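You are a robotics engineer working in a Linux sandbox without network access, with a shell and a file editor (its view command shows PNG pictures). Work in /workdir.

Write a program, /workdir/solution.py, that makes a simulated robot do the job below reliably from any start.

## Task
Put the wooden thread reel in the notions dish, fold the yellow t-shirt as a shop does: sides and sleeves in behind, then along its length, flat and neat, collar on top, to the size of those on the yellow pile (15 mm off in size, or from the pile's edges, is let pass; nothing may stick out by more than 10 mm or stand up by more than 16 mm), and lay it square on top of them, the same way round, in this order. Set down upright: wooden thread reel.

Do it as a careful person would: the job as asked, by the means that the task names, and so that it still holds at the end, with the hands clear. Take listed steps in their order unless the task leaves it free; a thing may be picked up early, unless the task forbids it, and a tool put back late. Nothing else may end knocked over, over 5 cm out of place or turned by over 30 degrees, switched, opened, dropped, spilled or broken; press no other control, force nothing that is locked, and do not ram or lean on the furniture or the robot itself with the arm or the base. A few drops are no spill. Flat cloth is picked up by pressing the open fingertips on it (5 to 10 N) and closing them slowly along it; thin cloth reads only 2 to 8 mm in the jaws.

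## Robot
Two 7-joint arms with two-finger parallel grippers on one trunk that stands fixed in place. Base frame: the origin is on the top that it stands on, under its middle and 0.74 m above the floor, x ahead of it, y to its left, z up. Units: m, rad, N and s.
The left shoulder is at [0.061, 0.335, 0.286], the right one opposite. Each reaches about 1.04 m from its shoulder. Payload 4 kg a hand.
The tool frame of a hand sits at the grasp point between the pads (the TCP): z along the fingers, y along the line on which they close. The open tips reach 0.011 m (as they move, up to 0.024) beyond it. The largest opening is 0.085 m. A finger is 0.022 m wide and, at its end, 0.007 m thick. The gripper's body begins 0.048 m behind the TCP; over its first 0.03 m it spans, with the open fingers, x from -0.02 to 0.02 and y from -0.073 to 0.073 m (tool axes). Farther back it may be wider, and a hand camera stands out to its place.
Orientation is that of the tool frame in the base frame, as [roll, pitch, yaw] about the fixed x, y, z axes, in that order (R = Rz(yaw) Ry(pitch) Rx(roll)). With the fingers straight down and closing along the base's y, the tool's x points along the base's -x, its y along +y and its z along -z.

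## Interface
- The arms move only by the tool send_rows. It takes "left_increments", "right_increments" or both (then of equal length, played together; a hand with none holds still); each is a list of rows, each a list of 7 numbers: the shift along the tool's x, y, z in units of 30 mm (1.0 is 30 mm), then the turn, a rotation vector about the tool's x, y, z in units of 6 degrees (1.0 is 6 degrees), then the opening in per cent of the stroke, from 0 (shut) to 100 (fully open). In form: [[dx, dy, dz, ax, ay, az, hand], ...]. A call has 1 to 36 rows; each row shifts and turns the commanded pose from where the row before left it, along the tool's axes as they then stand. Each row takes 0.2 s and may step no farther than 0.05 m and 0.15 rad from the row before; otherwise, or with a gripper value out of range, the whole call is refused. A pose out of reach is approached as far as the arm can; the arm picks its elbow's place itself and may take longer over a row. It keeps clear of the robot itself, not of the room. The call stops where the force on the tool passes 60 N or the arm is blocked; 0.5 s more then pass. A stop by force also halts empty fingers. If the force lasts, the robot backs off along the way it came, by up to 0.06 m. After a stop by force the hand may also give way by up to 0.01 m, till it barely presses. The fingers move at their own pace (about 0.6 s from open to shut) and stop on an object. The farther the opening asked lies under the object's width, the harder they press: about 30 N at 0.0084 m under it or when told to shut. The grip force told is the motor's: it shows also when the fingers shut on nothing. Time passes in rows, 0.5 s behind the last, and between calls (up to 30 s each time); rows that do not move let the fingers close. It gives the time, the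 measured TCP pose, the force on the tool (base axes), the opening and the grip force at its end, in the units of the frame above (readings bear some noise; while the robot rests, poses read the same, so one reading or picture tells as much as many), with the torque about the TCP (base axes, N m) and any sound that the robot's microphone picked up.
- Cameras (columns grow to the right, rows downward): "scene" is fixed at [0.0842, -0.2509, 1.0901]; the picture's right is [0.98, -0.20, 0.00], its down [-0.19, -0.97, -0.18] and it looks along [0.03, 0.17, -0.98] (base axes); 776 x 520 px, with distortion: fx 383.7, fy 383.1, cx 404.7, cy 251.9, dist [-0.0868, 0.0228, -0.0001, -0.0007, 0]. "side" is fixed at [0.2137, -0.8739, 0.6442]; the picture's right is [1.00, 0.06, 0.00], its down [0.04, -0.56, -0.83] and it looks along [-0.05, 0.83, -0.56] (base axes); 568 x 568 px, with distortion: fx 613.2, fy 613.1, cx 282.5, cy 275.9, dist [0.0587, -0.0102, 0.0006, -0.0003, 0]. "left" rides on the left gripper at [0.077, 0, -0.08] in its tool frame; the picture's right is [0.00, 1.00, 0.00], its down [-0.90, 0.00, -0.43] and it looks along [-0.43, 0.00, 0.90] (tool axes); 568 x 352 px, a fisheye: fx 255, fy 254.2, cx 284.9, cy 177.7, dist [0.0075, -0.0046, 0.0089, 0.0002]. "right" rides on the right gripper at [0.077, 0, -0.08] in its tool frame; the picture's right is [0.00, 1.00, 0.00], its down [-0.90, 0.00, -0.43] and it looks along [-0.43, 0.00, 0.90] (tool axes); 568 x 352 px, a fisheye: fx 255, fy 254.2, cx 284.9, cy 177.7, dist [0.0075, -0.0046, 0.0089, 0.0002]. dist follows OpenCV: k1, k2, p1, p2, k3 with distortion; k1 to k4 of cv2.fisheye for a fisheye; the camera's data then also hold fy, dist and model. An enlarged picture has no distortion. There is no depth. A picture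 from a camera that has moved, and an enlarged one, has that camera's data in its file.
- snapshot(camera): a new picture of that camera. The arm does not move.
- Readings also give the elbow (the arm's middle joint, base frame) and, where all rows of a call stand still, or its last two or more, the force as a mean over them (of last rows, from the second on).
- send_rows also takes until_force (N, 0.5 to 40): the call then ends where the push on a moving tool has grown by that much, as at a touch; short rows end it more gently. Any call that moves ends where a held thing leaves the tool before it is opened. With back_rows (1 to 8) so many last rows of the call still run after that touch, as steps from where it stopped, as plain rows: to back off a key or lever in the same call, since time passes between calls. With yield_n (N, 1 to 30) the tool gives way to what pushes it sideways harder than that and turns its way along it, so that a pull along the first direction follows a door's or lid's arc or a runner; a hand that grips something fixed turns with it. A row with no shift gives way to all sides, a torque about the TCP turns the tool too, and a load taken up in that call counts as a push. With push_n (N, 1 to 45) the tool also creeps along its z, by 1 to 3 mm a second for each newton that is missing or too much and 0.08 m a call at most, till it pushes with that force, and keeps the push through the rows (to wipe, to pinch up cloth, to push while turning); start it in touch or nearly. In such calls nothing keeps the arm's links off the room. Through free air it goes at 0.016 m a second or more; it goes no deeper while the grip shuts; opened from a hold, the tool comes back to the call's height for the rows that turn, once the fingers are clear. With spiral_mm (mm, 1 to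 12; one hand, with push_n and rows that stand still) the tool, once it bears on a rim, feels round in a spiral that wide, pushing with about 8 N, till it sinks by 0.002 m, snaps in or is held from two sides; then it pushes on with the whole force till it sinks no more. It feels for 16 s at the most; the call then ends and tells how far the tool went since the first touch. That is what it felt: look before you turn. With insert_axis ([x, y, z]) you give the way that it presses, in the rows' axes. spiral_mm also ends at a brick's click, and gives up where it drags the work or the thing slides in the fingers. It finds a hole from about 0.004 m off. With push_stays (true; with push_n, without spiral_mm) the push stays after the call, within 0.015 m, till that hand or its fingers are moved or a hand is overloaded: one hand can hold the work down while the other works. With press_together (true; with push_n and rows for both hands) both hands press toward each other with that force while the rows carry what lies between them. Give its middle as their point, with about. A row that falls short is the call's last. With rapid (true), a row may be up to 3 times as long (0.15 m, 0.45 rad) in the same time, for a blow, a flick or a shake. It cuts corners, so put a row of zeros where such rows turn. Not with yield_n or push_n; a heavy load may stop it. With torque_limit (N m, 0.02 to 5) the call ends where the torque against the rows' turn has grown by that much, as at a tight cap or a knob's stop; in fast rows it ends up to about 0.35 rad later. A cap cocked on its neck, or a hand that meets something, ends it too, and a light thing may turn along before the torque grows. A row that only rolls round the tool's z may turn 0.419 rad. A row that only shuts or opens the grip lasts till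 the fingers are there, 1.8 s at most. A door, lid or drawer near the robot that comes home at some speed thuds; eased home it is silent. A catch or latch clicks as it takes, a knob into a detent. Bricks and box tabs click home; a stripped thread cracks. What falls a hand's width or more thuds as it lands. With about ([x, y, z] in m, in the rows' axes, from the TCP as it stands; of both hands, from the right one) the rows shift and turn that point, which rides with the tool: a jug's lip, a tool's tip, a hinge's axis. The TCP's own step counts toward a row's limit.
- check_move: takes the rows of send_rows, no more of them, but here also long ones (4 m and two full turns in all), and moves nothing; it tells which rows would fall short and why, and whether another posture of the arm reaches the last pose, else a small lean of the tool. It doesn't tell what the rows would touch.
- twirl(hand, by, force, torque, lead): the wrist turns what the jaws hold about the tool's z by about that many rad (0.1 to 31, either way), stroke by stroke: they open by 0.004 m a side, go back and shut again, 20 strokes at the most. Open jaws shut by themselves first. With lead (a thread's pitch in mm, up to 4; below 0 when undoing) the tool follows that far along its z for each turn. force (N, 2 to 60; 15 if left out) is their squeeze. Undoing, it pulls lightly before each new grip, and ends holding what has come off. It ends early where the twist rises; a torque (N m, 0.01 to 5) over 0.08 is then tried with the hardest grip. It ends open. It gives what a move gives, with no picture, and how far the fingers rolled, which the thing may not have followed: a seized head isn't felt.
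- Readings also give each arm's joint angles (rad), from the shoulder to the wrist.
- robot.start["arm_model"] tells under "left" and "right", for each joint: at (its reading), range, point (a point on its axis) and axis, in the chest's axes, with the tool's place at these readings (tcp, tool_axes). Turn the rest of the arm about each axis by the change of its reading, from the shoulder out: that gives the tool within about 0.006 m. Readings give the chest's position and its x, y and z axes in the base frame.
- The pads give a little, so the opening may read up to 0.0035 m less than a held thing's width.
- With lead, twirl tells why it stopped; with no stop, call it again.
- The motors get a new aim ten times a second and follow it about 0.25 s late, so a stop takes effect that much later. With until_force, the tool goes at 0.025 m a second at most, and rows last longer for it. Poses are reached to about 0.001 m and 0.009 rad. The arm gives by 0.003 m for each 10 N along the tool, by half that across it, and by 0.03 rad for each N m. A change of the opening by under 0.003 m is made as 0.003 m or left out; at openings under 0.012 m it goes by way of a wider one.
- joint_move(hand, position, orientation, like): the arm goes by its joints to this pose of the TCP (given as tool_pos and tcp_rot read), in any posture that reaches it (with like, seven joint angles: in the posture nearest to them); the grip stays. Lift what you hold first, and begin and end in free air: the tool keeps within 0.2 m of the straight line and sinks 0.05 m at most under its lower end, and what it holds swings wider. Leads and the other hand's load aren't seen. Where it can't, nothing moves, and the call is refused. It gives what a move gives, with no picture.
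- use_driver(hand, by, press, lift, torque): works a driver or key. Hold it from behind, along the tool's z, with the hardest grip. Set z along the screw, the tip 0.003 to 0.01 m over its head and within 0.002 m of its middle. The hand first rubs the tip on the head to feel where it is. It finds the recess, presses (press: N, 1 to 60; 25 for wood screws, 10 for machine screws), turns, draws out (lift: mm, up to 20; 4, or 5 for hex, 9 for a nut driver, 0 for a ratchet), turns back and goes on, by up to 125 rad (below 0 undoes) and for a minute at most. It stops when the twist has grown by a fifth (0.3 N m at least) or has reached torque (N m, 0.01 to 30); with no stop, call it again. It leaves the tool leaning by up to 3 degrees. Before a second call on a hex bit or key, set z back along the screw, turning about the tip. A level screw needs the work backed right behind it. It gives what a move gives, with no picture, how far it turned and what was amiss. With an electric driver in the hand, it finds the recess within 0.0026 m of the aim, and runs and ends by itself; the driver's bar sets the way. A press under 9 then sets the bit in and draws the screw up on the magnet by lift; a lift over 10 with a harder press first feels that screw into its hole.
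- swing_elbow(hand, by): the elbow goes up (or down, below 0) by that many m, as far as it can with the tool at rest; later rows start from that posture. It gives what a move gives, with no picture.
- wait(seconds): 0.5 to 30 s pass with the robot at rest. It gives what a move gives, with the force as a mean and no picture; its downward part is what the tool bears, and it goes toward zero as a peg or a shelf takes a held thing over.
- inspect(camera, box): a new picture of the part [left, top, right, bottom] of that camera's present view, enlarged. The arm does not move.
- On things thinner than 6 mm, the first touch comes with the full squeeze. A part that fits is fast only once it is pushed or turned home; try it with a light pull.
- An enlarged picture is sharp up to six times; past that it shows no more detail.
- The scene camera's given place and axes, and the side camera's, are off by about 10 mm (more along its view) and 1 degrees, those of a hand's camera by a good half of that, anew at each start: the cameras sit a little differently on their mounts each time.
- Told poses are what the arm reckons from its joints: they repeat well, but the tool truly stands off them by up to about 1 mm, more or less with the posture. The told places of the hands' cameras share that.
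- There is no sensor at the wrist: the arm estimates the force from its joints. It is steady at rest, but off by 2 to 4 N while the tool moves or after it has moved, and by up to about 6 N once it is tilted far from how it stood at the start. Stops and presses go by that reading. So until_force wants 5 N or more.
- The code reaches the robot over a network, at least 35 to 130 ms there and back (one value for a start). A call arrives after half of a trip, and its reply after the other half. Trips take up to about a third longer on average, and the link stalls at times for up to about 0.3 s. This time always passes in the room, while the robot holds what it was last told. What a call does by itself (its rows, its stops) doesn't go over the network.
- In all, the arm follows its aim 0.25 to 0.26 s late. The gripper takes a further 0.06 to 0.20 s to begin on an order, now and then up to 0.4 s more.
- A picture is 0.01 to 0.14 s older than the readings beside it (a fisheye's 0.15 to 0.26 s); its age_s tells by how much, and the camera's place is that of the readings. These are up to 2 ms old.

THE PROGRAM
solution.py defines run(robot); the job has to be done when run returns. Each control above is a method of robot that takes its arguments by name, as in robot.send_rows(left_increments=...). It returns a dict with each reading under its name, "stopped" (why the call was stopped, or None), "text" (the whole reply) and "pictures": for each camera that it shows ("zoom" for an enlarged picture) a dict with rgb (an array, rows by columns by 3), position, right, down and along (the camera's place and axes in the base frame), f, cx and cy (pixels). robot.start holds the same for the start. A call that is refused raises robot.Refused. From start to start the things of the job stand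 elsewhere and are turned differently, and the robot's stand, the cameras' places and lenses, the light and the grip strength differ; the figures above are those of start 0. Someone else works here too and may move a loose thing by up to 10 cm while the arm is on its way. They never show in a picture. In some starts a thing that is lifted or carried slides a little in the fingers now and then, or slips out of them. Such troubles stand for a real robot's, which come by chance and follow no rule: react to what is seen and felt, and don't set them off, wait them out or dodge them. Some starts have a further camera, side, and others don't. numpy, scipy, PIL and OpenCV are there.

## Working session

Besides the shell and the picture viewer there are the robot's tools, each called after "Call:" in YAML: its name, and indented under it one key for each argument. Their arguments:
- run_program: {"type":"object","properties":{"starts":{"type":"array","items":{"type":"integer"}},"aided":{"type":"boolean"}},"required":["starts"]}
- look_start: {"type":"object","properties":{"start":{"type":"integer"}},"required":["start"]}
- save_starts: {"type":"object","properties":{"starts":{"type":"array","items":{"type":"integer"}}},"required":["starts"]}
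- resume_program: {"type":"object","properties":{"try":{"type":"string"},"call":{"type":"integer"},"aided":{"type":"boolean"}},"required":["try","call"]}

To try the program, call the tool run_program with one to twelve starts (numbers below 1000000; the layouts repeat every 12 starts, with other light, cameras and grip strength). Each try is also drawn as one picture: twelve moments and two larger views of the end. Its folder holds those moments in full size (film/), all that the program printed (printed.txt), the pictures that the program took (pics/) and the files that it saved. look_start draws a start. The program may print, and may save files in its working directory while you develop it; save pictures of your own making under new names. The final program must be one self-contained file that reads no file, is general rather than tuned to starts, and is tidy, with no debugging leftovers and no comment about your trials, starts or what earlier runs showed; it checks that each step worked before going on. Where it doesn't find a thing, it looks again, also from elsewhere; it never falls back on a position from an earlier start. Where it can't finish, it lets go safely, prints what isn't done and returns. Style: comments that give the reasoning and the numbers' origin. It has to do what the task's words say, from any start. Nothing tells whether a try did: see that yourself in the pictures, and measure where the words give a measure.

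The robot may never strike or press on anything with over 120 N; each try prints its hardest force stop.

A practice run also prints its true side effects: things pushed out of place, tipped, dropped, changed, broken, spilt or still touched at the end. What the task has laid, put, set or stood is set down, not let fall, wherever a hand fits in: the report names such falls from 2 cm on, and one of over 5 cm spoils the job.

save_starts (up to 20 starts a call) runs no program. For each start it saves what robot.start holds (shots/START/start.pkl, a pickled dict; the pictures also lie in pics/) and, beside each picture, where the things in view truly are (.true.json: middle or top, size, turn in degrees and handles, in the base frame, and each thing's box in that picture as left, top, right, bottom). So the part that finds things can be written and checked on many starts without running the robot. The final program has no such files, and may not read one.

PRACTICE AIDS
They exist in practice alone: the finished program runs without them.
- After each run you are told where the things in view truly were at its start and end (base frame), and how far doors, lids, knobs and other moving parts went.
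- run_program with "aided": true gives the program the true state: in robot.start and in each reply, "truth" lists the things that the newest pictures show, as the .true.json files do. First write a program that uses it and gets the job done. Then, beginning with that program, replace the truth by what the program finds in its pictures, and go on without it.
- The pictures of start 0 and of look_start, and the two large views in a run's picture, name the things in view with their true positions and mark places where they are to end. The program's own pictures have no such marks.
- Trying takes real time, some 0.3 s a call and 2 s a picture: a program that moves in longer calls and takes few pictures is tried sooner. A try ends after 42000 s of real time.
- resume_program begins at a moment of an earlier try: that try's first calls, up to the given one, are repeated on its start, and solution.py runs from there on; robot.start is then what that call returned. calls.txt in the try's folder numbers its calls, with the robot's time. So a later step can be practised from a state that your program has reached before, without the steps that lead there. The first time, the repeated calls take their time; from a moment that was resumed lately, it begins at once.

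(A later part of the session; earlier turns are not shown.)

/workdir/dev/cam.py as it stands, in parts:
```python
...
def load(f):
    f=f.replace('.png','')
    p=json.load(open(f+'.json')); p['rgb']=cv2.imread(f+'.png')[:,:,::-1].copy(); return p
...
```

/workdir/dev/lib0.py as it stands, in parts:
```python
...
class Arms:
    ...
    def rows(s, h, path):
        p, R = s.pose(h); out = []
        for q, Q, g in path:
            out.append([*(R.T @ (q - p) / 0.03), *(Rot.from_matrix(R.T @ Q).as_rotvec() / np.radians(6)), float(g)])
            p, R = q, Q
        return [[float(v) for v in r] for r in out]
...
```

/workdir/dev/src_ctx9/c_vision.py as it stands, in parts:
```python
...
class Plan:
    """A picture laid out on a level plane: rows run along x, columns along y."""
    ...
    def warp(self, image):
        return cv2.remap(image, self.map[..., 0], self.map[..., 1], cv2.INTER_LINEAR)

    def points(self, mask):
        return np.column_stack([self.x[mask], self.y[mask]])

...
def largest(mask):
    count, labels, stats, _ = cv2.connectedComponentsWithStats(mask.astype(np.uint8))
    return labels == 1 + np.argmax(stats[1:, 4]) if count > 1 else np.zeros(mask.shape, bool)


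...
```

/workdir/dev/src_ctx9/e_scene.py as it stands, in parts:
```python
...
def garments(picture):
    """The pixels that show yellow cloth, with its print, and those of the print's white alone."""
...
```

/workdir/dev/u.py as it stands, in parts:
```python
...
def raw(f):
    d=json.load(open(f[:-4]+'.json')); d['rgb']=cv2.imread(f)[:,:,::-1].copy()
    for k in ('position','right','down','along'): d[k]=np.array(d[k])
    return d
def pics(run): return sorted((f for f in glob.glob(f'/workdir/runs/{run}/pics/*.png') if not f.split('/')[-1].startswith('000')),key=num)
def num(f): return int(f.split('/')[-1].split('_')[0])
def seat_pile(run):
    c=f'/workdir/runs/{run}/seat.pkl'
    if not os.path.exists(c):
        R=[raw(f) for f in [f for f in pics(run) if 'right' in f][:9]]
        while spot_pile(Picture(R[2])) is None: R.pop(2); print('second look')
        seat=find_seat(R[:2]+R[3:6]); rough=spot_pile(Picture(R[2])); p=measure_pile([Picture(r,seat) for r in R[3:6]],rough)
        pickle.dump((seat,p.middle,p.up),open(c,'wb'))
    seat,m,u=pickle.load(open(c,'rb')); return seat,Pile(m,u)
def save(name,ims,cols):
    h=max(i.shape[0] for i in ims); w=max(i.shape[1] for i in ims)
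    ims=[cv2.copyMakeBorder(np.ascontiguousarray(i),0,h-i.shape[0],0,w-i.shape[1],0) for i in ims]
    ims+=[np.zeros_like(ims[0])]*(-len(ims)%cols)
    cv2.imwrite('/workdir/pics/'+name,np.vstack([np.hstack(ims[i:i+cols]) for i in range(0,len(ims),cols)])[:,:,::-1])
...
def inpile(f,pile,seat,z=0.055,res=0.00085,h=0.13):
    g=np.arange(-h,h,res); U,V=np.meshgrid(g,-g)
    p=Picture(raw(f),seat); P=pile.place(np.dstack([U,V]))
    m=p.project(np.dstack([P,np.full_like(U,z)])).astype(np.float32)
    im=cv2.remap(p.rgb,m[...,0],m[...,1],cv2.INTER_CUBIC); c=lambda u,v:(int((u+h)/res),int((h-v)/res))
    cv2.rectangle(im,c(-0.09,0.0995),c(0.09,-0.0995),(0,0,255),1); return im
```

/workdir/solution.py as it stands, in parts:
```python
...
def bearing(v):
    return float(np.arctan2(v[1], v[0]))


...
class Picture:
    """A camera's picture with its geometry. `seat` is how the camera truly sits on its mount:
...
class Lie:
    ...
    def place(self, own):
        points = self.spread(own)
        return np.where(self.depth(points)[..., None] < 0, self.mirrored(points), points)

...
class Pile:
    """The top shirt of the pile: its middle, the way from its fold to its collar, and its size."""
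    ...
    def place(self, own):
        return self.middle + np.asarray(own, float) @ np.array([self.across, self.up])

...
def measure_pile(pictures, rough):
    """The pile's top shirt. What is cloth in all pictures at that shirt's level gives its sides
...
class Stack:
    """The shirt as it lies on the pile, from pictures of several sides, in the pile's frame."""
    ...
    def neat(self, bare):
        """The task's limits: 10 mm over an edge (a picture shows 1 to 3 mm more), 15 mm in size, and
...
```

Call:
run_program:
  starts: [72,73,74,75,76,77,78,79,80,81,82,83]

```text
start 72: the program ran to its end; ended at 1945 s after 890 calls; force stops 0; side effects: none; picture: runs/049_start72/film.png
truly, at the start (base frame, m): wooden thread reel middle [0.191, 0.326, 0.025], turned 66.0 degrees; notions dish top [0.297, 0.296, 0.004], turned 75.0 degrees; yellow t-shirt middle [0.242, -0.264, 0.029], its own corners (two of the hem, then the upper outer ends) [[0.301, -0.241, 0.002], [0.281, -0.305, 0.002], [0.249, -0.35, 0.004], [0.218, -0.237, 0.001]], the middle of its top edge [0.234, -0.325, 0.027], 22% lying open; folded yellow t-shirt middle [0.192, 0.058, 0.03], turned 111.0 degrees; folded yellow t-shirt middle [0.196, 0.063, 0.01], turned 109.0 degrees
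truly, at the end (base frame, m): wooden thread reel middle [0.295, 0.296, 0.029], turned 60.0 degrees; notions dish top [0.297, 0.296, 0.004], turned 75.0 degrees; yellow t-shirt middle [0.195, 0.058, 0.052], its own corners (two of the hem, then the upper outer ends) [[0.126, -0.024, 0.041], [0.11, 0.115, 0.042], [0.158, 0.041, 0.054], [0.149, 0.082, 0.057]], the middle of its top edge [0.109, 0.008, 0.042], 31% lying open; notions dish middle [0.297, 0.296, 0.014], turned 75.0 degrees; folded yellow t-shirt middle [0.192, 0.059, 0.03], turned 111.0 degrees; folded yellow t-shirt middle [0.196, 0.063, 0.01], turned 109.0 degrees
truly, parts that move: red thread drawer slides from 0 (shut) to 129 (open) mm: 0 at the start, 0 to 0 on the way, 0 at the end; red beads drawer slides from 0 (shut) to 129 (open) mm: 0 at the start, 0 to 0 on the way, 0 at the end; red bobbins drawer slides from 0 (shut) to 129 (open) mm: 0 at the start, 0 to 0 on the way, 0 at the end; red buttons drawer slides from 0 (shut) to 129 (open) mm: 0 at the start, 0 to 0 on the way, 0 at the end; pink beads drawer slides from 0 (shut) to 129 (open) mm: 0 at the start, 0 to 0 on the way, 0 at the end; pink buttons drawer slides from 0 (shut) to 129 (open) mm: 0 at the start, 0 to 0 on the way, 0 at the end; pink thread drawer slides from 0 (shut) to 129 (open) mm: 0 at the start, 0 to 0 on the way, 0 at the end; dress form torso turns from 0 (shut) to 360 (open) degrees: -0 at the start, -0 to -0 on the way, -0 at the end
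Trying again: the shirt does not lie on the pile to measure.
Trying again: the shirt does not lie on the pile to measure.
Trying again: the shirt does not lie on the pile to measure.

start 73: the program ran to its end; ended at 479 s after 230 calls; force stops 0; side effects: none; picture: runs/049_start73/film.png
truly, at the start (base frame, m): wooden thread reel middle [0.17, 0.37, 0.025], turned 100.0 degrees; notions dish top [0.285, 0.368, 0.004], turned 99.0 degrees; yellow t-shirt middle [0.216, -0.143, 0.029], its own corners (two of the hem, then the upper outer ends) [[0.271, -0.112, 0.002], [0.26, -0.178, 0.002], [0.234, -0.227, 0.004], [0.189, -0.119, 0.001]], the middle of its top edge [0.216, -0.204, 0.027], 22% lying open; red thread drawer middle [0.195, 0.6, 0.262], slid to 0.0 (shut 0.0, open 0.129); red bobbins drawer middle [0.195, 0.6, 0.354], slid to 0.0 (shut 0.0, open 0.129); red beads drawer middle [0.195, 0.6, 0.17], slid to 0.0 (shut 0.0, open 0.129); pink thread drawer middle [0.195, 0.715, 0.262], slid to 0.0 (shut 0.0, open 0.129); pink bobbins drawer middle [0.195, 0.715, 0.354], slid to 0.0 (shut 0.0, open 0.129); folded yellow t-shirt middle [0.228, 0.125, 0.03], turned 73.0 degrees; pink beads drawer middle [0.195, 0.715, 0.17], slid to 0.0 (shut 0.0, open 0.129); red buttons drawer middle [0.195, 0.6, 0.078], slid to 0.0 (shut 0.0, open 0.129); notions dish middle [0.285, 0.368, 0.014], turned 99.0 degrees; folded yellow t-shirt middle [0.238, 0.131, 0.01], turned 71.0 degrees; pink buttons drawer middle [0.195, 0.715, 0.078], slid to 0.0 (shut 0.0, open 0.129)
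truly, at the end (base frame, m): wooden thread reel middle [0.282, 0.368, 0.029], turned 89.0 degrees; notions dish top [0.285, 0.368, 0.004], turned 99.0 degrees; yellow t-shirt middle [0.237, 0.121, 0.051], its own corners (two of the hem, then the upper outer ends) [[0.135, 0.112, 0.048], [0.152, 0.183, 0.053], [0.202, 0.099, 0.048], [0.224, 0.175, 0.054]], the middle of its top edge [0.137, 0.139, 0.051], 29% lying open; folded yellow t-shirt middle [0.228, 0.125, 0.03], turned 73.0 degrees; folded yellow t-shirt middle [0.238, 0.131, 0.01], turned 71.0 degrees; notions dish middle [0.285, 0.368, 0.014], turned 99.0 degrees
truly, parts that move: red thread drawer slides from 0 (shut) to 129 (open) mm: 0 at the start, 0 to 0 on the way, 0 at the end; red bobbins drawer slides from 0 (shut) to 129 (open) mm: 0 at the start, 0 to 0 on the way, 0 at the end; red beads drawer slides from 0 (shut) to 129 (open) mm: 0 at the start, 0 to 0 on the way, 0 at the end; pink thread drawer slides from 0 (shut) to 129 (open) mm: 0 at the start, 0 to 0 on the way, 0 at the end; pink bobbins drawer slides from 0 (shut) to 129 (open) mm: 0 at the start, 0 to 0 on the way, 0 at the end; pink beads drawer slides from 0 (shut) to 129 (open) mm: 0 at the start, 0 to 0 on the way, 0 at the end; red buttons drawer slides from 0 (shut) to 129 (open) mm: 0 at the start, 0 to 0 on the way, 0 at the end; pink buttons drawer slides from 0 (shut) to 129 (open) mm: 0 at the start, 0 to 0 on the way, 0 at the end
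Trying again: the fingers get no firm hold of the cloth.

start 74: the program ran to its end; ended at 390 s after 197 calls; force stops 0; side effects: none; picture: runs/049_start74/film.png
truly, at the start (base frame, m): wooden thread reel middle [0.176, 0.341, 0.025], turned 52.0 degrees; notions dish top [0.313, 0.347, 0.004], turned 57.0 degrees; yellow t-shirt middle [0.192, -0.18, 0.029], its own corners (two of the hem, then the upper outer ends) [[0.248, -0.148, 0.002], [0.237, -0.214, 0.002], [0.212, -0.264, 0.004], [0.165, -0.157, 0.001]], the middle of its top edge [0.194, -0.242, 0.027], 21% lying open; folded yellow t-shirt middle [0.218, 0.117, 0.03], turned 105.0 degrees; folded yellow t-shirt middle [0.222, 0.121, 0.01], turned 102.0 degrees
truly, at the end (base frame, m): wooden thread reel middle [0.31, 0.348, 0.029], turned 51.0 degrees; notions dish top [0.313, 0.347, 0.004], turned 57.0 degrees; yellow t-shirt middle [0.217, 0.117, 0.051], its own corners (two of the hem, then the upper outer ends) [[0.137, 0.053, 0.044], [0.137, 0.142, 0.047], [0.161, 0.103, 0.046], [0.165, 0.128, 0.058]], the middle of its top edge [0.123, 0.076, 0.04], 31% lying open; notions dish middle [0.313, 0.347, 0.014], turned 57.0 degrees; folded yellow t-shirt middle [0.218, 0.117, 0.03], turned 105.0 degrees; folded yellow t-shirt middle [0.222, 0.121, 0.01], turned 102.0 degrees
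truly, parts that move: red thread drawer slides from 0 (shut) to 129 (open) mm: 0 at the start, 0 to 0 on the way, 0 at the end; red beads drawer slides from 0 (shut) to 129 (open) mm: 0 at the start, 0 to 0 on the way, 0 at the end; red buttons drawer slides from 0 (shut) to 129 (open) mm: 0 at the start, 0 to 0 on the way, 0 at the end; pink beads drawer slides from 0 (shut) to 129 (open) mm: 0 at the start, 0 to 0 on the way, 0 at the end; pink buttons drawer slides from 0 (shut) to 129 (open) mm: 0 at the start, 0 to 0 on the way, 0 at the end; pink thread drawer slides from 0 (shut) to 129 (open) mm: 0 at the start, 0 to 0 on the way, 0 at the end; dress form torso turns from 0 (shut) to 360 (open) degrees: -0 at the start, -0 to -0 on the way, -0 at the end; red bobbins drawer slides from 0 (shut) to 129 (open) mm: 0 at the start, 0 to 0 on the way, 0 at the end
Trying again: the fingers get no firm hold of the cloth.

start 75: the program ran to its end; ended at 1939 s after 877 calls; force stops 0; side effects: none; picture: runs/049_start75/film.png
truly, at the start (base frame, m): wooden thread reel middle [0.192, 0.322, 0.025], turned 50.0 degrees; notions dish top [0.296, 0.346, 0.004], turned 110.0 degrees; yellow t-shirt middle [0.266, -0.247, 0.029], its own corners (two of the hem, then the upper outer ends) [[0.327, -0.231, 0.002], [0.3, -0.292, 0.002], [0.263, -0.333, 0.004], [0.245, -0.217, 0.001]], the middle of its top edge [0.251, -0.307, 0.027], 21% lying open; folded yellow t-shirt middle [0.19, 0.102, 0.03], turned 72.0 degrees
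truly, at the end (base frame, m): wooden thread reel middle [0.294, 0.346, 0.029], turned 59.0 degrees; notions dish top [0.296, 0.346, 0.004], turned 110.0 degrees; yellow t-shirt middle [0.187, 0.105, 0.051], its own corners (two of the hem, then the upper outer ends) [[0.094, 0.086, 0.047], [0.114, 0.18, 0.047], [0.144, 0.085, 0.053], [0.165, 0.157, 0.055]], the middle of its top edge [0.096, 0.132, 0.052], 30% lying open; notions dish middle [0.296, 0.346, 0.014], turned 110.0 degrees; folded yellow t-shirt middle [0.19, 0.103, 0.03], turned 72.0 degrees; folded yellow t-shirt middle [0.201, 0.108, 0.01], turned 69.0 degrees
truly, parts that move: red beads drawer slides from 0 (shut) to 129 (open) mm: 0 at the start, 0 to 0 on the way, 0 at the end; red thread drawer slides from 0 (shut) to 129 (open) mm: 0 at the start, 0 to 0 on the way, 0 at the end; red buttons drawer slides from 0 (shut) to 129 (open) mm: 0 at the start, 0 to 0 on the way, 0 at the end; pink beads drawer slides from 0 (shut) to 129 (open) mm: 0 at the start, 0 to 0 on the way, 0 at the end; pink buttons drawer slides from 0 (shut) to 129 (open) mm: 0 at the start, 0 to 0 on the way, 0 at the end; pink thread drawer slides from 0 (shut) to 129 (open) mm: 0 at the start, 0 to 0 on the way, 0 at the end; dress form torso turns from 0 (shut) to 360 (open) degrees: -0 at the start, -0 to -0 on the way, -0 at the end
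Trying again: the shirt does not lie on the pile to measure.
Trying again: a hand does not get to its place.
Trying again: the shirt does not lie on the pile to measure.

start 76: the program ran to its end; ended at 450 s after 223 calls; force stops 0; side effects: none; picture: runs/049_start76/film.png
truly, at the start (base frame, m): wooden thread reel middle [0.17, 0.362, 0.025], turned 81.0 degrees; notions dish top [0.338, 0.361, 0.004], turned 90.0 degrees; yellow t-shirt middle [0.244, -0.195, 0.029], its own corners (two of the hem, then the upper outer ends) [[0.301, -0.166, 0.002], [0.287, -0.232, 0.002], [0.26, -0.28, 0.004], [0.218, -0.171, 0.001]], the middle of its top edge [0.242, -0.257, 0.027], 21% lying open; folded yellow t-shirt middle [0.228, 0.122, 0.03], turned 98.0 degrees; folded yellow t-shirt middle [0.233, 0.127, 0.01], turned 96.0 degrees; notions dish middle [0.338, 0.361, 0.014], turned 90.0 degrees
truly, at the end (base frame, m): wooden thread reel middle [0.337, 0.361, 0.029], turned 73.0 degrees; notions dish top [0.338, 0.361, 0.004], turned 90.0 degrees; yellow t-shirt middle [0.233, 0.121, 0.05], its own corners (two of the hem, then the upper outer ends) [[0.132, 0.048, 0.033], [0.134, 0.16, 0.048], [0.216, 0.108, 0.045], [0.196, 0.162, 0.055]], the middle of its top edge [0.138, 0.093, 0.047], 30% lying open; folded yellow t-shirt middle [0.228, 0.122, 0.03], turned 98.0 degrees; notions dish middle [0.338, 0.361, 0.014], turned 90.0 degrees; folded yellow t-shirt middle [0.233, 0.127, 0.01], turned 96.0 degrees
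truly, parts that move: red bobbins drawer slides from 0 (shut) to 129 (open) mm: 0 at the start, 0 to 0 on the way, 0 at the end; red thread drawer slides from 0 (shut) to 129 (open) mm: 0 at the start, 0 to 0 on the way, 0 at the end; red beads drawer slides from 0 (shut) to 129 (open) mm: 0 at the start, 0 to 0 on the way, 0 at the end; red buttons drawer slides from 0 (shut) to 129 (open) mm: 0 at the start, 0 to 0 on the way, 0 at the end; pink beads drawer slides from 0 (shut) to 129 (open) mm: 0 at the start, 0 to 0 on the way, 0 at the end; pink buttons drawer slides from 0 (shut) to 129 (open) mm: 0 at the start, 0 to 0 on the way, 0 at the end; pink thread drawer slides from 0 (shut) to 129 (open) mm: 0 at the start, 0 to 0 on the way, 0 at the end; pink bobbins drawer slides from 0 (shut) to 129 (open) mm: 0 at the start, 0 to 0 on the way, 0 at the end

start 77: the program ran to its end; ended at 1689 s after 750 calls; force stops 0; side effects: none; picture: runs/049_start77/film.png
truly, at the start (base frame, m): wooden thread reel middle [0.151, 0.303, 0.025], turned 88.0 degrees; notions dish top [0.296, 0.332, 0.004], turned 80.0 degrees; yellow t-shirt middle [0.213, -0.28, 0.029], its own corners (two of the hem, then the upper outer ends) [[0.268, -0.249, 0.002], [0.257, -0.315, 0.002], [0.232, -0.364, 0.004], [0.185, -0.256, 0.001]], the middle of its top edge [0.213, -0.342, 0.027], 21% lying open; folded yellow t-shirt middle [0.186, 0.117, 0.03], turned 85.0 degrees; folded yellow t-shirt middle [0.193, 0.124, 0.01], turned 82.0 degrees; notions dish middle [0.296, 0.332, 0.014], turned 80.0 degrees
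truly, at the end (base frame, m): wooden thread reel middle [0.294, 0.331, 0.029], turned 105.0 degrees; notions dish top [0.296, 0.332, 0.004], turned 80.0 degrees; yellow t-shirt middle [0.197, 0.12, 0.051], its own corners (two of the hem, then the upper outer ends) [[0.095, 0.081, 0.047], [0.105, 0.163, 0.05], [0.166, 0.092, 0.048], [0.171, 0.18, 0.056]], the middle of its top edge [0.1, 0.133, 0.053], 30% lying open; notions dish middle [0.296, 0.332, 0.014], turned 80.0 degrees; folded yellow t-shirt middle [0.187, 0.118, 0.03], turned 85.0 degrees; folded yellow t-shirt middle [0.193, 0.124, 0.01], turned 82.0 degrees
truly, parts that move: red bobbins drawer slides from 0 (shut) to 129 (open) mm: 0 at the start, 0 to 0 on the way, 0 at the end; red thread drawer slides from 0 (shut) to 129 (open) mm: 0 at the start, 0 to 0 on the way, 0 at the end; red beads drawer slides from 0 (shut) to 129 (open) mm: 0 at the start, 0 to 0 on the way, 0 at the end; red buttons drawer slides from 0 (shut) to 129 (open) mm: 0 at the start, 0 to 0 on the way, 0 at the end; pink beads drawer slides from 0 (shut) to 129 (open) mm: 0 at the start, 0 to 0 on the way, 0 at the end; pink buttons drawer slides from 0 (shut) to 129 (open) mm: 0 at the start, 0 to 0 on the way, 0 at the end; pink thread drawer slides from 0 (shut) to 129 (open) mm: 0 at the start, 0 to 0 on the way, 0 at the end; dress form torso turns from 0 (shut) to 360 (open) degrees: -0 at the start, -0 to -0 on the way, -0 at the end
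Trying again: the shirt does not lie on the pile to measure.
Trying again: the shirt does not lie on the pile to measure.
Trying again: the shirt does not lie on the pile to measure.

start 78: the program ran to its end; ended at 1077 s after 494 calls; force stops 0; side effects: none; picture: runs/049_start78/film.png
truly, at the start (base frame, m): wooden thread reel middle [0.192, 0.351, 0.025], turned 67.0 degrees; notions dish top [0.301, 0.334, 0.004], turned 78.0 degrees; yellow t-shirt middle [0.229, -0.22, 0.029], its own corners (two of the hem, then the upper outer ends) [[0.284, -0.189, 0.002], [0.273, -0.255, 0.002], [0.248, -0.304, 0.004], [0.201, -0.196, 0.001]], the middle of its top edge [0.229, -0.282, 0.027], 21% lying open; folded yellow t-shirt middle [0.228, 0.133, 0.03], turned 84.0 degrees; folded yellow t-shirt middle [0.235, 0.14, 0.01], turned 81.0 degrees; notions dish middle [0.301, 0.334, 0.014], turned 78.0 degrees
truly, at the end (base frame, m): wooden thread reel middle [0.297, 0.333, 0.029], turned 62.0 degrees; notions dish top [0.301, 0.334, 0.004], turned 78.0 degrees; yellow t-shirt middle [0.237, 0.131, 0.052], its own corners (two of the hem, then the upper outer ends) [[0.141, 0.09, 0.042], [0.152, 0.196, 0.048], [0.211, 0.11, 0.046], [0.204, 0.189, 0.057]], the middle of its top edge [0.13, 0.133, 0.042], 29% lying open; folded yellow t-shirt middle [0.228, 0.133, 0.03], turned 84.0 degrees; notions dish middle [0.301, 0.334, 0.014], turned 78.0 degrees; folded yellow t-shirt middle [0.235, 0.14, 0.01], turned 81.0 degrees
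truly, parts that move: red bobbins drawer slides from 0 (shut) to 129 (open) mm: 0 at the start, 0 to 0 on the way, 0 at the end; red thread drawer slides from 0 (shut) to 129 (open) mm: 0 at the start, 0 to 0 on the way, 0 at the end; red beads drawer slides from 0 (shut) to 129 (open) mm: 0 at the start, 0 to 0 on the way, 0 at the end; red buttons drawer slides from 0 (shut) to 129 (open) mm: 0 at the start, 0 to 0 on the way, 0 at the end; pink beads drawer slides from 0 (shut) to 129 (open) mm: 0 at the start, 0 to 0 on the way, 0 at the end; pink buttons drawer slides from 0 (shut) to 129 (open) mm: 0 at the start, 0 to 0 on the way, 0 at the end; pink thread drawer slides from 0 (shut) to 129 (open) mm: 0 at the start, 0 to 0 on the way, 0 at the end; dress form torso turns from 0 (shut) to 360 (open) degrees: -0 at the start, -0 to -0 on the way, -0 at the end
Trying again: the reel is not in the fingers.
Trying again: the shirt does not lie on the pile to measure.

start 79: the program ran to its end; ended at 846 s after 395 calls; force stops 0; side effects: none; picture: runs/049_start79/film.png
truly, at the start (base frame, m): wooden thread reel middle [0.154, 0.346, 0.025], turned 106.0 degrees; notions dish top [0.332, 0.311, 0.004], turned 111.0 degrees; yellow t-shirt middle [0.264, -0.218, 0.029], its own corners (two of the hem, then the upper outer ends) [[0.327, -0.212, 0.002], [0.29, -0.268, 0.002], [0.247, -0.303, 0.004], [0.248, -0.186, 0.001]], the middle of its top edge [0.239, -0.275, 0.027], 22% lying open; folded yellow t-shirt middle [0.201, 0.101, 0.03], turned 97.0 degrees; folded yellow t-shirt middle [0.205, 0.106, 0.01], turned 94.0 degrees; notions dish middle [0.332, 0.311, 0.014], turned 111.0 degrees
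truly, at the end (base frame, m): wooden thread reel middle [0.329, 0.313, 0.029], turned 94.0 degrees; notions dish top [0.332, 0.311, 0.004], turned 111.0 degrees; yellow t-shirt middle [0.215, 0.103, 0.05], its own corners (two of the hem, then the upper outer ends) [[0.121, 0.041, 0.043], [0.12, 0.128, 0.047], [0.185, 0.074, 0.046], [0.183, 0.136, 0.054]], the middle of its top edge [0.117, 0.086, 0.043], 30% lying open; notions dish middle [0.332, 0.311, 0.014], turned 111.0 degrees; folded yellow t-shirt middle [0.201, 0.101, 0.03], turned 97.0 degrees; folded yellow t-shirt middle [0.205, 0.106, 0.01], turned 94.0 degrees
truly, parts that move: red beads drawer slides from 0 (shut) to 129 (open) mm: 0 at the start, 0 to 0 on the way, 0 at the end; red bobbins drawer slides from 0 (shut) to 129 (open) mm: 0 at the start, 0 to 0 on the way, 0 at the end; red thread drawer slides from 0 (shut) to 129 (open) mm: 0 at the start, 0 to 0 on the way, 0 at the end; red buttons drawer slides from 0 (shut) to 129 (open) mm: 0 at the start, 0 to 0 on the way, 0 at the end; pink beads drawer slides from 0 (shut) to 129 (open) mm: 0 at the start, 0 to 0 on the way, 0 at the end; pink buttons drawer slides from 0 (shut) to 129 (open) mm: 0 at the start, 0 to 0 on the way, 0 at the end; pink thread drawer slides from 0 (shut) to 129 (open) mm: 0 at the start, 0 to 0 on the way, 0 at the end; pink bobbins drawer slides from 0 (shut) to 129 (open) mm: 0 at the start, 0 to 0 on the way, 0 at the end
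Trying again: the shirt does not lie on the pile to measure.

start 80: the program ran to its end; ended at 712 s after 341 calls; force stops 0; side effects: none; picture: runs/049_start80/film.png
truly, at the start (base frame, m): wooden thread reel middle [0.185, 0.371, 0.025], turned 68.0 degrees; notions dish top [0.291, 0.344, 0.004], turned 158.0 degrees; yellow t-shirt middle [0.169, -0.186, 0.029], its own corners (two of the hem, then the upper outer ends) [[0.218, -0.145, 0.002], [0.22, -0.212, 0.002], [0.204, -0.265, 0.004], [0.138, -0.169, 0.001]], the middle of its top edge [0.182, -0.247, 0.027], 22% lying open; folded yellow t-shirt middle [0.246, 0.087, 0.03], turned 92.0 degrees; folded yellow t-shirt middle [0.25, 0.094, 0.01], turned 89.0 degrees; notions dish middle [0.291, 0.344, 0.014], turned 158.0 degrees
truly, at the end (base frame, m): wooden thread reel middle [0.297, 0.343, 0.029], turned 58.0 degrees; notions dish top [0.291, 0.344, 0.004], turned 158.0 degrees; yellow t-shirt middle [0.261, 0.085, 0.052], its own corners (two of the hem, then the upper outer ends) [[0.183, 0.0, 0.041], [0.183, 0.137, 0.051], [0.241, 0.08, 0.045], [0.224, 0.13, 0.056]], the middle of its top edge [0.148, 0.071, 0.042], 31% lying open; folded yellow t-shirt middle [0.246, 0.087, 0.03], turned 92.0 degrees; notions dish middle [0.291, 0.344, 0.014], turned 158.0 degrees; folded yellow t-shirt middle [0.25, 0.094, 0.01], turned 89.0 degrees
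truly, parts that move: red beads drawer slides from 0 (shut) to 129 (open) mm: 0 at the start, 0 to 0 on the way, 0 at the end; red bobbins drawer slides from 0 (shut) to 129 (open) mm: 0 at the start, 0 to 0 on the way, 0 at the end; red thread drawer slides from 0 (shut) to 129 (open) mm: 0 at the start, 0 to 0 on the way, 0 at the end; red buttons drawer slides from 0 (shut) to 129 (open) mm: 0 at the start, 0 to 0 on the way, 0 at the end; pink beads drawer slides from 0 (shut) to 129 (open) mm: 0 at the start, 0 to 0 on the way, 0 at the end; pink buttons drawer slides from 0 (shut) to 129 (open) mm: 0 at the start, 0 to 0 on the way, 0 at the end; pink thread drawer slides from 0 (shut) to 129 (open) mm: 0 at the start, 0 to 0 on the way, 0 at the end; dress form torso turns from 0 (shut) to 360 (open) degrees: -0 at the start, -0 to -0 on the way, -0 at the end
Trying again: the fingers get no firm hold of the cloth.

start 81: the program ran to its end; ended at 1315 s after 602 calls; force stops 0; side effects: none; picture: runs/049_start81/film.png
truly, at the start (base frame, m): wooden thread reel middle [0.174, 0.385, 0.025], turned 64.0 degrees; notions dish top [0.284, 0.309, 0.004], turned 98.0 degrees; yellow t-shirt middle [0.271, -0.165, 0.029], its own corners (two of the hem, then the upper outer ends) [[0.334, -0.159, 0.002], [0.297, -0.215, 0.002], [0.254, -0.25, 0.004], [0.255, -0.133, 0.001]], the middle of its top edge [0.246, -0.222, 0.027], 21% lying open; folded yellow t-shirt middle [0.214, 0.108, 0.03], turned 67.0 degrees; folded yellow t-shirt middle [0.227, 0.113, 0.01], turned 64.0 degrees; notions dish middle [0.284, 0.309, 0.014], turned 98.0 degrees
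truly, at the end (base frame, m): wooden thread reel middle [0.279, 0.312, 0.029], turned 39.0 degrees; notions dish top [0.284, 0.309, 0.004], turned 98.0 degrees; yellow t-shirt middle [0.218, 0.106, 0.051], its own corners (two of the hem, then the upper outer ends) [[0.104, 0.086, 0.04], [0.154, 0.164, 0.05], [0.171, 0.106, 0.046], [0.208, 0.167, 0.056]], the middle of its top edge [0.126, 0.149, 0.042], 30% lying open; notions dish middle [0.284, 0.309, 0.014], turned 98.0 degrees; folded yellow t-shirt middle [0.214, 0.109, 0.03], turned 66.0 degrees; folded yellow t-shirt middle [0.227, 0.113, 0.01], turned 64.0 degrees
truly, parts that move: red beads drawer slides from 0 (shut) to 129 (open) mm: 0 at the start, 0 to 0 on the way, 0 at the end; red thread drawer slides from 0 (shut) to 129 (open) mm: 0 at the start, 0 to 0 on the way, 0 at the end; red bobbins drawer slides from 0 (shut) to 129 (open) mm: 0 at the start, 0 to 0 on the way, 0 at the end; red buttons drawer slides from 0 (shut) to 129 (open) mm: 0 at the start, 0 to 0 on the way, 0 at the end; pink beads drawer slides from 0 (shut) to 129 (open) mm: 0 at the start, 0 to 0 on the way, 0 at the end; pink buttons drawer slides from 0 (shut) to 129 (open) mm: 0 at the start, 0 to 0 on the way, 0 at the end; pink thread drawer slides from 0 (shut) to 129 (open) mm: 0 at the start, 0 to 0 on the way, 0 at the end; dress form torso turns from 0 (shut) to 360 (open) degrees: -0 at the start, -0 to -0 on the way, -0 at the end
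Trying again: the shirt does not lie on the pile to measure.

start 82: the program ran to its end; ended at 642 s after 301 calls; force stops 0; side effects: none; picture: runs/049_start82/film.png
truly, at the start (base frame, m): wooden thread reel middle [0.171, 0.323, 0.025], turned 118.0 degrees; notions dish top [0.3, 0.354, 0.004], turned 111.0 degrees; yellow t-shirt middle [0.236, -0.138, 0.029], its own corners (two of the hem, then the upper outer ends) [[0.297, -0.122, 0.002], [0.27, -0.183, 0.002], [0.233, -0.224, 0.004], [0.215, -0.108, 0.001]], the middle of its top edge [0.221, -0.198, 0.027], 22% lying open; red thread drawer middle [0.195, 0.6, 0.262], slid to 0.0 (shut 0.0, open 0.129); red beads drawer middle [0.195, 0.6, 0.17], slid to 0.0 (shut 0.0, open 0.129); pink thread drawer middle [0.195, 0.715, 0.262], slid to 0.0 (shut 0.0, open 0.129); folded yellow t-shirt middle [0.232, 0.095, 0.03], turned 61.0 degrees; notions dish middle [0.3, 0.354, 0.014], turned 111.0 degrees; folded yellow t-shirt middle [0.246, 0.097, 0.01], turned 58.0 degrees; red buttons drawer middle [0.195, 0.6, 0.078], slid to 0.0 (shut 0.0, open 0.129); pink beads drawer middle [0.195, 0.715, 0.17], slid to 0.0 (shut 0.0, open 0.129); pink buttons drawer middle [0.195, 0.715, 0.078], slid to 0.0 (shut 0.0, open 0.129)
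truly, at the end (base frame, m): wooden thread reel middle [0.298, 0.355, 0.029], turned 129.0 degrees; notions dish top [0.3, 0.354, 0.004], turned 111.0 degrees; yellow t-shirt middle [0.245, 0.081, 0.052], its own corners (two of the hem, then the upper outer ends) [[0.131, 0.066, 0.045], [0.186, 0.144, 0.051], [0.227, 0.092, 0.045], [0.239, 0.131, 0.056]], the middle of its top edge [0.151, 0.12, 0.042], 29% lying open; folded yellow t-shirt middle [0.232, 0.095, 0.03], turned 61.0 degrees; notions dish middle [0.3, 0.354, 0.014], turned 111.0 degrees; folded yellow t-shirt middle [0.246, 0.097, 0.01], turned 58.0 degrees
truly, parts that move: red thread drawer slides from 0 (shut) to 129 (open) mm: 0 at the start, 0 to 0 on the way, 0 at the end; red beads drawer slides from 0 (shut) to 129 (open) mm: 0 at the start, 0 to 0 on the way, 0 at the end; pink thread drawer slides from 0 (shut) to 129 (open) mm: 0 at the start, 0 to 0 on the way, 0 at the end; red buttons drawer slides from 0 (shut) to 129 (open) mm: 0 at the start, 0 to 0 on the way, 0 at the end; pink beads drawer slides from 0 (shut) to 129 (open) mm: 0 at the start, 0 to 0 on the way, 0 at the end; pink buttons drawer slides from 0 (shut) to 129 (open) mm: 0 at the start, 0 to 0 on the way, 0 at the end; red bobbins drawer slides from 0 (shut) to 129 (open) mm: 0 at the start, 0 to 0 on the way, 0 at the end; dress form torso turns from 0 (shut) to 360 (open) degrees: -0 at the start, -0 to -0 on the way, -0 at the end

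start 83: the program ran to its end; ended at 866 s after 402 calls; force stops 0; side effects: none; picture: runs/049_start83/film.png
truly, at the start (base frame, m): wooden thread reel middle [0.207, 0.329, 0.025], turned 113.0 degrees; notions dish top [0.319, 0.324, 0.004], turned 121.0 degrees; yellow t-shirt middle [0.238, -0.216, 0.029], its own corners (two of the hem, then the upper outer ends) [[0.299, -0.199, 0.002], [0.273, -0.26, 0.002], [0.236, -0.302, 0.004], [0.217, -0.187, 0.001]], the middle of its top edge [0.224, -0.276, 0.027], 21% lying open; folded yellow t-shirt middle [0.237, 0.067, 0.03], turned 62.0 degrees; folded yellow t-shirt middle [0.251, 0.069, 0.01], turned 59.0 degrees; notions dish middle [0.319, 0.324, 0.014], turned 121.0 degrees
truly, at the end (base frame, m): wooden thread reel middle [0.317, 0.323, 0.029], turned 113.0 degrees; notions dish top [0.319, 0.324, 0.004], turned 121.0 degrees; yellow t-shirt middle [0.247, 0.059, 0.051], its own corners (two of the hem, then the upper outer ends) [[0.142, 0.057, 0.044], [0.189, 0.136, 0.046], [0.223, 0.044, 0.046], [0.237, 0.12, 0.061]], the middle of its top edge [0.153, 0.105, 0.042], 30% lying open; notions dish middle [0.319, 0.324, 0.014], turned 121.0 degrees; folded yellow t-shirt middle [0.237, 0.068, 0.03], turned 61.0 degrees; folded yellow t-shirt middle [0.251, 0.069, 0.01], turned 59.0 degrees
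truly, parts that move: red bobbins drawer slides from 0 (shut) to 129 (open) mm: 0 at the start, 0 to 0 on the way, 0 at the end; red thread drawer slides from 0 (shut) to 129 (open) mm: 0 at the start, 0 to 0 on the way, 0 at the end; red beads drawer slides from 0 (shut) to 129 (open) mm: 0 at the start, 0 to 0 on the way, 0 at the end; red buttons drawer slides from 0 (shut) to 129 (open) mm: 0 at the start, 0 to 0 on the way, 0 at the end; pink beads drawer slides from 0 (shut) to 129 (open) mm: 0 at the start, 0 to 0 on the way, 0 at the end; pink buttons drawer slides from 0 (shut) to 129 (open) mm: 0 at the start, 0 to 0 on the way, 0 at the end; pink thread drawer slides from 0 (shut) to 129 (open) mm: 0 at the start, 0 to 0 on the way, 0 at the end; pink bobbins drawer slides from 0 (shut) to 129 (open) mm: 0 at the start, 0 to 0 on the way, 0 at the end
Trying again: the shirt does not lie on the pile to measure.
```

```bash
cd /workdir; cmp solution.py dev/final_049.py && echo same
ls runs/049_start72 runs/049_start72/film; ls runs | tail -14; df -h /workdir | tail -1
```

```text
same
runs/049_start72:
calls.txt
film
film.png
pics
printed.txt
solution.py

runs/049_start72/film:
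00_0s.png
01_55s.png
02_105s.png
03_167s.png
04_283s.png
05_441s.png
06_682s.png
07_845s.png
08_1045s.png
09_1286s.png
10_1589s.png
11_1945s.png
047_start71
048_start70
049_start72
049_start73
049_start74
049_start75
049_start76
049_start77
049_start78
049_start79
049_start80
049_start81
049_start82
049_start83
/dev/vda        252G  2.9G   79G   4% /
```

```bash
cd /workdir; cat > dev/lays2.py <<'E'
# lays2.py RUN... : every survey of an unaided run, measured again with the current solution.py; saves runs/RUN/lays2.pkl
import os; os.environ['CUR']='1'
exec(open('/workdir/dev/u.py').read())
mm=lambda a:None if a is None else (np.array(a)*1000).round().astype(int).tolist()
def lays(run):
    c=f'/workdir/runs/{run}/lays2.pkl'
    if os.path.exists(c): return pickle.load(open(c,'rb'))
    seat,pile=seat_pile(run); F=[f for f in pics(run) if 'right' in f]
    P=np.array([json.load(open(f[:-4]+'.json'))['position'] for f in F]); out=[]; i=9; new=True; k=min(range(3,7),key=lambda k:np.linalg.norm(P[k,:2]-pile.place((-0.1,-0.105))))
    while i<len(F)-2:
        if np.abs(P[i:i+3]-P[k:k+3]).max()<0.04:
            T=[Picture(raw(f),seat) for f in F[i:i+3]]; S=Stack(T,pile)
            if S.median<Pile.TOP+0.007:
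                pile=measure_pile(T,pile) or pile; new=True; bare=Stack(T,pile)
            else:
                d=dict(files=F[i:i+3],before=F[:i],pile=(pile.middle,pile.up),over=S.overhang,beyond=S.beyond,bare=bare.beyond,print=S.print,median=S.median,top=S.top,neat=bool(S.neat(bare)))
                if new: out.append(d)
                else: d['before']=out[-1]['before']; out[-1]=d
                new=False
            i+=3
        else: i+=1
    pickle.dump(out,open(c,'wb')); return out
if __name__=='__main__':
  for run in sys.argv[1:]:
    for k,d in enumerate(lays(run)):
        print(run[9:],k,num(d['files'][0]),'OK ' if d['neat'] else 'REJ','over',mm(d['over']),'beyond',mm(d['beyond']),'bare',mm(d['bare']),'print',mm(d['print']),'med/top',round(d['median'],4),round(d['top'],4),'pile',mm(d['pile'][0]),round(np.degrees(bearing(d['pile'][1]))%360-90))
E
(python3 dev/lays2.py 049_start7{2,3,4,5,6,9} > /tmp/a.txt 2>&1 &  python3 dev/lays2.py 049_start7{7,8} 049_start8{0,1,2,3} > /tmp/b.txt 2>&1; wait); sort /tmp/a.txt /tmp/b.txt
```

```text
72 0 269 REJ over [9, -6, 4, -1] beyond [10, 0, 4, 1] bare [3, -13, -2, 1] print [-14, -52] med/top 0.0594 0.0668 pile [193, 59] 112
72 1 496 REJ over [3, -4, 7, 0] beyond [3, 3, 15, 1] bare [3, -14, -2, 1] print [-10, -48] med/top 0.0584 0.0683 pile [193, 59] 112
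72 2 691 REJ over [6, -3, 6, 0] beyond [10, 3, 14, 0] bare [3, -13, -2, 1] print [-12, -48] med/top 0.0586 0.0664 pile [193, 59] 112
72 3 945 OK  over [1, -8, 11, -4] beyond [3, 0, 11, 1] bare [2, -13, -2, 1] print [-20, -45] med/top 0.0606 0.0662 pile [193, 60] 111
73 0 260 OK  over [-2, -1, 6, 0] beyond [3, -1, 6, 2] bare [4, -7, -2, 2] print [-13, -65] med/top 0.0593 0.0662 pile [228, 126] 74
74 0 223 OK  over [6, -9, 5, -5] beyond [10, 6, 10, 1] bare [4, -11, -3, 1] print [-12, -43] med/top 0.06 0.0664 pile [217, 119] 105
75 0 363 REJ over [14, 4, 7, -8] beyond [18, 19, 7, 2] bare [3, -6, -3, 1] print [-26, -31] med/top 0.0615 0.0723 pile [189, 105] 72
75 1 688 REJ over [8, 3, -2, -4] beyond [8, 12, -1, 1] bare [3, -6, -3, 1] print [-9, -37] med/top 0.0633 0.0689 pile [189, 105] 72
75 2 934 OK  over [1, 5, 4, -8] beyond [3, 11, 4, 2] bare [3, -6, -3, 1] print [-4, -39] med/top 0.064 0.0687 pile [189, 105] 72
76 0 252 OK  over [4, 0, 7, -1] beyond [4, 1, 7, 2] bare [4, -11, -3, 2] print [-22, -57] med/top 0.0604 0.0663 pile [227, 122] 99
77 0 266 REJ over [3, -19, 10, 12] beyond [5, -10, 10, 12] bare [3, -9, -2, 1] print [-15, -67] med/top 0.0592 0.0692 pile [185, 116] 85
77 1 454 REJ over [-7, -5, 12, 1] beyond [2, -3, 13, 1] bare [2, -9, -2, 1] print [-13, -63] med/top 0.0606 0.0694 pile [185, 116] 85
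77 2 628 REJ over [6, -13, 8, 5] beyond [7, -7, 12, 5] bare [2, -9, -2, 1] print [-13, -61] med/top 0.059 0.0655 pile [185, 116] 85
77 3 803 OK  over [6, -6, -3, 1] beyond [7, -3, 1, 1] bare [2, -9, -2, 1] print [-6, -62] med/top 0.0597 0.0645 pile [186, 116] 85
78 0 306 REJ over [0, 6, 8, -3] beyond [2, 17, 8, 1] bare [3, -9, -3, 1] print [-16, -38] med/top 0.0616 0.0697 pile [227, 133] 84
78 1 538 OK  over [-1, -6, 1, 0] beyond [3, 4, 6, 0] bare [2, -9, -3, 0] print [-20, -48] med/top 0.0617 0.069 pile [227, 133] 84
79 0 256 REJ over [0, -14, 7, 6] beyond [3, -8, 12, 6] bare [3, -11, -3, 1] print [-20, -61] med/top 0.0604 0.0691 pile [201, 101] 97
79 1 435 OK  over [5, -12, 4, 6] beyond [5, -7, 4, 7] bare [2, -11, -2, 1] print [-7, -64] med/top 0.0584 0.0682 pile [201, 101] 97
80 0 378 OK  over [0, -2, 8, 6] beyond [4, 4, 10, 6] bare [3, -10, -2, 2] print [-30, -52] med/top 0.0606 0.073 pile [247, 88] 92
81 0 237 REJ over [4, -11, 8, 2] beyond [10, -5, 13, 2] bare [4, -6, -2, 2] print [-14, -59] med/top 0.0621 0.0694 pile [213, 109] 67
81 1 651 OK  over [1, -4, 9, -1] beyond [4, 4, 11, 2] bare [3, -6, -2, 2] print [-13, -50] med/top 0.0623 0.0688 pile [214, 110] 66
82 0 336 OK  over [-7, -16, 10, 9] beyond [3, -3, 11, 9] bare [4, -5, -2, 2] print [-11, -62] med/top 0.061 0.067 pile [234, 96] 61
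83 0 256 REJ over [4, -5, 10, 1] beyond [4, 4, 12, 2] bare [3, -5, -3, 2] print [-15, -54] med/top 0.0594 0.0666 pile [238, 68] 62
83 1 441 OK  over [-4, -10, 8, 3] beyond [3, 1, 11, 4] bare [3, -5, -3, 2] print [-16, -54] med/top 0.0613 0.0665 pile [239, 69] 61
```

```bash
cd /workdir; ls -l --time-style=full-iso runs/049_start7[234]/film.png runs/049_start72/solution.py | cut -c25-; cat > dev/t27.py <<'E'
exec(open('/workdir/dev/lays2.py').read().split("if __na"+"me__")[0])
ims=[]
for run in sys.argv[1:]:
    d=lays(run)[-1]; seat,_=seat_pile(run); pile=Pile(*d['pile'])
    im=inpile(d['files'][0],pile,seat,0.055,0.0009,0.125); cv2.putText(im,run[9:],(2,14),0,0.55,(0,0,0),2); ims.append(im)
save('a.png',ims,4)
E
python3 dev/t27.py 049_start7{2,3,4,5,6,7,8,9} 049_start8{0,1,2,3}
```

```text
 1637346 1970-01-01 00:00:00.000000000 +0000 runs/049_start72/film.png
   90638 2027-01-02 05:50:55.539276946 +0000 runs/049_start72/solution.py
 1542190 1970-01-01 00:00:00.000000000 +0000 runs/049_start73/film.png
 1584429 1970-01-01 00:00:00.000000000 +0000 runs/049_start74/film.png
```

View /workdir/pics/a.png

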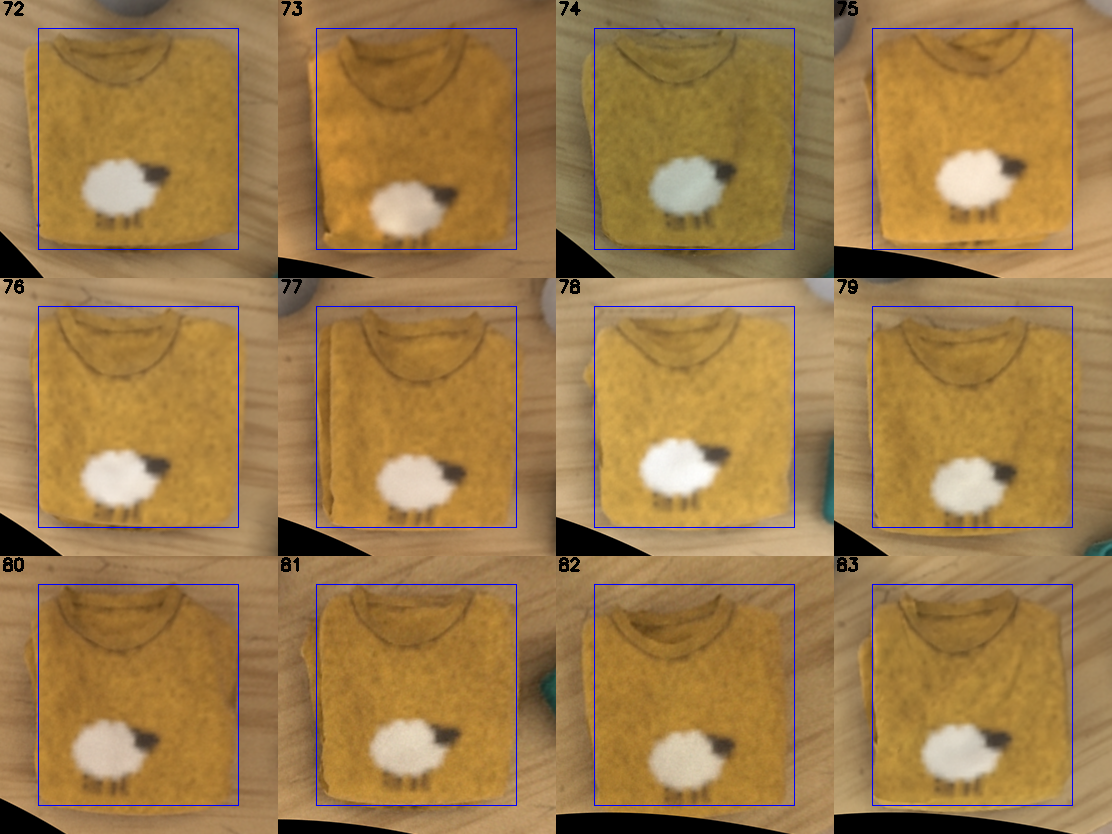

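```bash
cd /workdir; cat > dev/t28.py <<'E'
# side profiles of every lay, seen from straight over each side
exec(open('/workdir/dev/lays2.py').read().split("if __na"+"me__")[0])
V=np.arange(-0.08,0.081,0.02); rows=[]
for run in sys.argv[1:]:
    seat,_=seat_pile(run)
    for k,d in enumerate(lays(run)):
        pile=Pile(*d['pile']); prof=[]
        for f,s in zip(d['files'][:2],(-1,1)):
            p=Picture(raw(f),seat); plan=Plan(p,pile.middle-0.17,pile.middle+0.17,0.051,0.0007)
            own=pile.own(plan.points(largest(plan.warp(garments(p)[0].astype(np.uint8)*255)>127)))
            prof.append([(s*own[np.abs(own[:,1]-v)<0.01,0]).max()-0.09 if (np.abs(own[:,1]-v)<0.01).any() else np.nan for v in V])
        rows.append(prof); print(run[9:],k,'OK ' if d['neat'] else 'REJ','-u',*[f'{x:3d}' for x in mm(prof[0])],' | +u',*[f'{x:3d}' for x in mm(prof[1])])
r=np.array(rows)*1000; print('v',mm(V)); print('median',np.nanmedian(r,0).round(1)); print('sd',np.nanstd(r,0).round(1))
E
python3 dev/t28.py 049_start7{2,3,4,5,6,7,8,9} 049_start8{0,1,2,3}; ls runs/047_start6*/lays.pkl | wc -l
```

```text
72 0 REJ -u  -2  -1  -1   1   1   2   5   7   4  | +u  -6  -2   1   3   5   7  10  12  12
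72 1 REJ -u   0   3   5   9  14  16  17  13   1  | +u  -2  -3   1   2   3   5   5   4   4
72 2 REJ -u   1   4   8  10  11  16  16  13  -3  | +u  -6  -3   1   4   7  10  12  12   8
72 3 OK  -u   1   5   6   7   9  10  12  12  12  | +u  -2  -1   0   1   2   4   4   4   3
73 0 OK  -u  -6  -2   1   3   4   6   7   7   7  | +u  -3  -3   0   1   3   5   5  -3  -9
74 0 OK  -u  -6  -4   1   3   4   9  11  11   9  | +u  -5  -2   2   3   4   5   8  11  12
75 0 REJ -u  -4   1   3   4   4   6   8   8   7  | +u  -5   1   3   5  14  19  20  19   6
75 1 REJ -u  -2  -3  -3  -1  -1  -1   1   0  -6  | +u   1   4   6   6   8  10   9   9   8
75 2 OK  -u  -6  -7  -4   0   1   3   6   7  -1  | +u  -2   0   1   2   3   5   5   3   1
76 0 OK  -u   1   2   2   3   3   6   8   8   6  | +u  -6  -2   1   3   3   5   5   4   3
77 0 REJ -u   9   9   9  12  11   9   6   2  -2  | +u  -3  -2   0   3   6   6   6   3 -31
77 1 REJ -u   1   4   6   9  10  12  15  14   7  | +u  -5  -4  -1   1   2   4   4  -3 -24
77 2 REJ -u   0   2   3   5  10  12  14  14  -3  | +u   1   4   5   7   5   7   7   8  -1
77 3 OK  -u  -5  -4  -2  -1  -1   2   3   0  -3  | +u  -4  -3   1   3   5   6   9   9   1
78 0 REJ -u  -3   1   2   3   5   9  10   9   6  | +u  -5  -2   0   1   2   4   4  -1  -3
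78 1 OK  -u  -5  -4  -3   0   2   4  10   3  -3  | +u  -6  -4   0   1   2   4   4  -2  -3
79 0 REJ -u  -1  -2   0   3   5   8  13  14   9  | +u  -5  -3   1   3   3   5   5   3 -13
79 1 OK  -u  -2  -1   0   4   4   4   6   6   4  | +u  -6  -3   0   2   4   6   6   6   3
80 0 OK  -u   1   4   3   3   6  10  13  10   5  | +u  -6  -3   1   1   3   6   6   4 -12
81 0 REJ -u  -4   0   1   3   6  10  15  15   3  | +u  -4  -3  -1   1   7  10  12  11 -11
81 1 OK  -u  -1  -2  -1   3   6   9  13  10   1  | +u  -5  -3   1   1   2   5   6   5   4
82 0 OK  -u  -1   2   6   8  10  13  13  11   2  | +u  -5  -3   0   1   3   5   5  -3 -11
83 0 REJ -u   5   6   8  10  12  14  13  12   9  | +u  -3  -2   0   2   5   6   6   5   3
83 1 OK  -u   0   0   3   8   9  12  13   7  -1  | +u  -3  -2   1   1   3   4   5  -3  -9
v [-80, -60, -40, -20, 0, 20, 40, 60, 80]
median [[-1.3  0.2  1.8  3.3  5.4  9.3 11.7  9.3  3.6]
 [-4.8 -2.5  0.7  1.9  3.3  5.2  5.6  4.4  1.3]]
sd [[ 3.4  3.7  3.7  3.7  4.2  4.5  4.2  4.3  4.8]
 [ 1.9  2.   1.5  1.6  2.7  3.2  3.5  5.6 10.5]]
10
```

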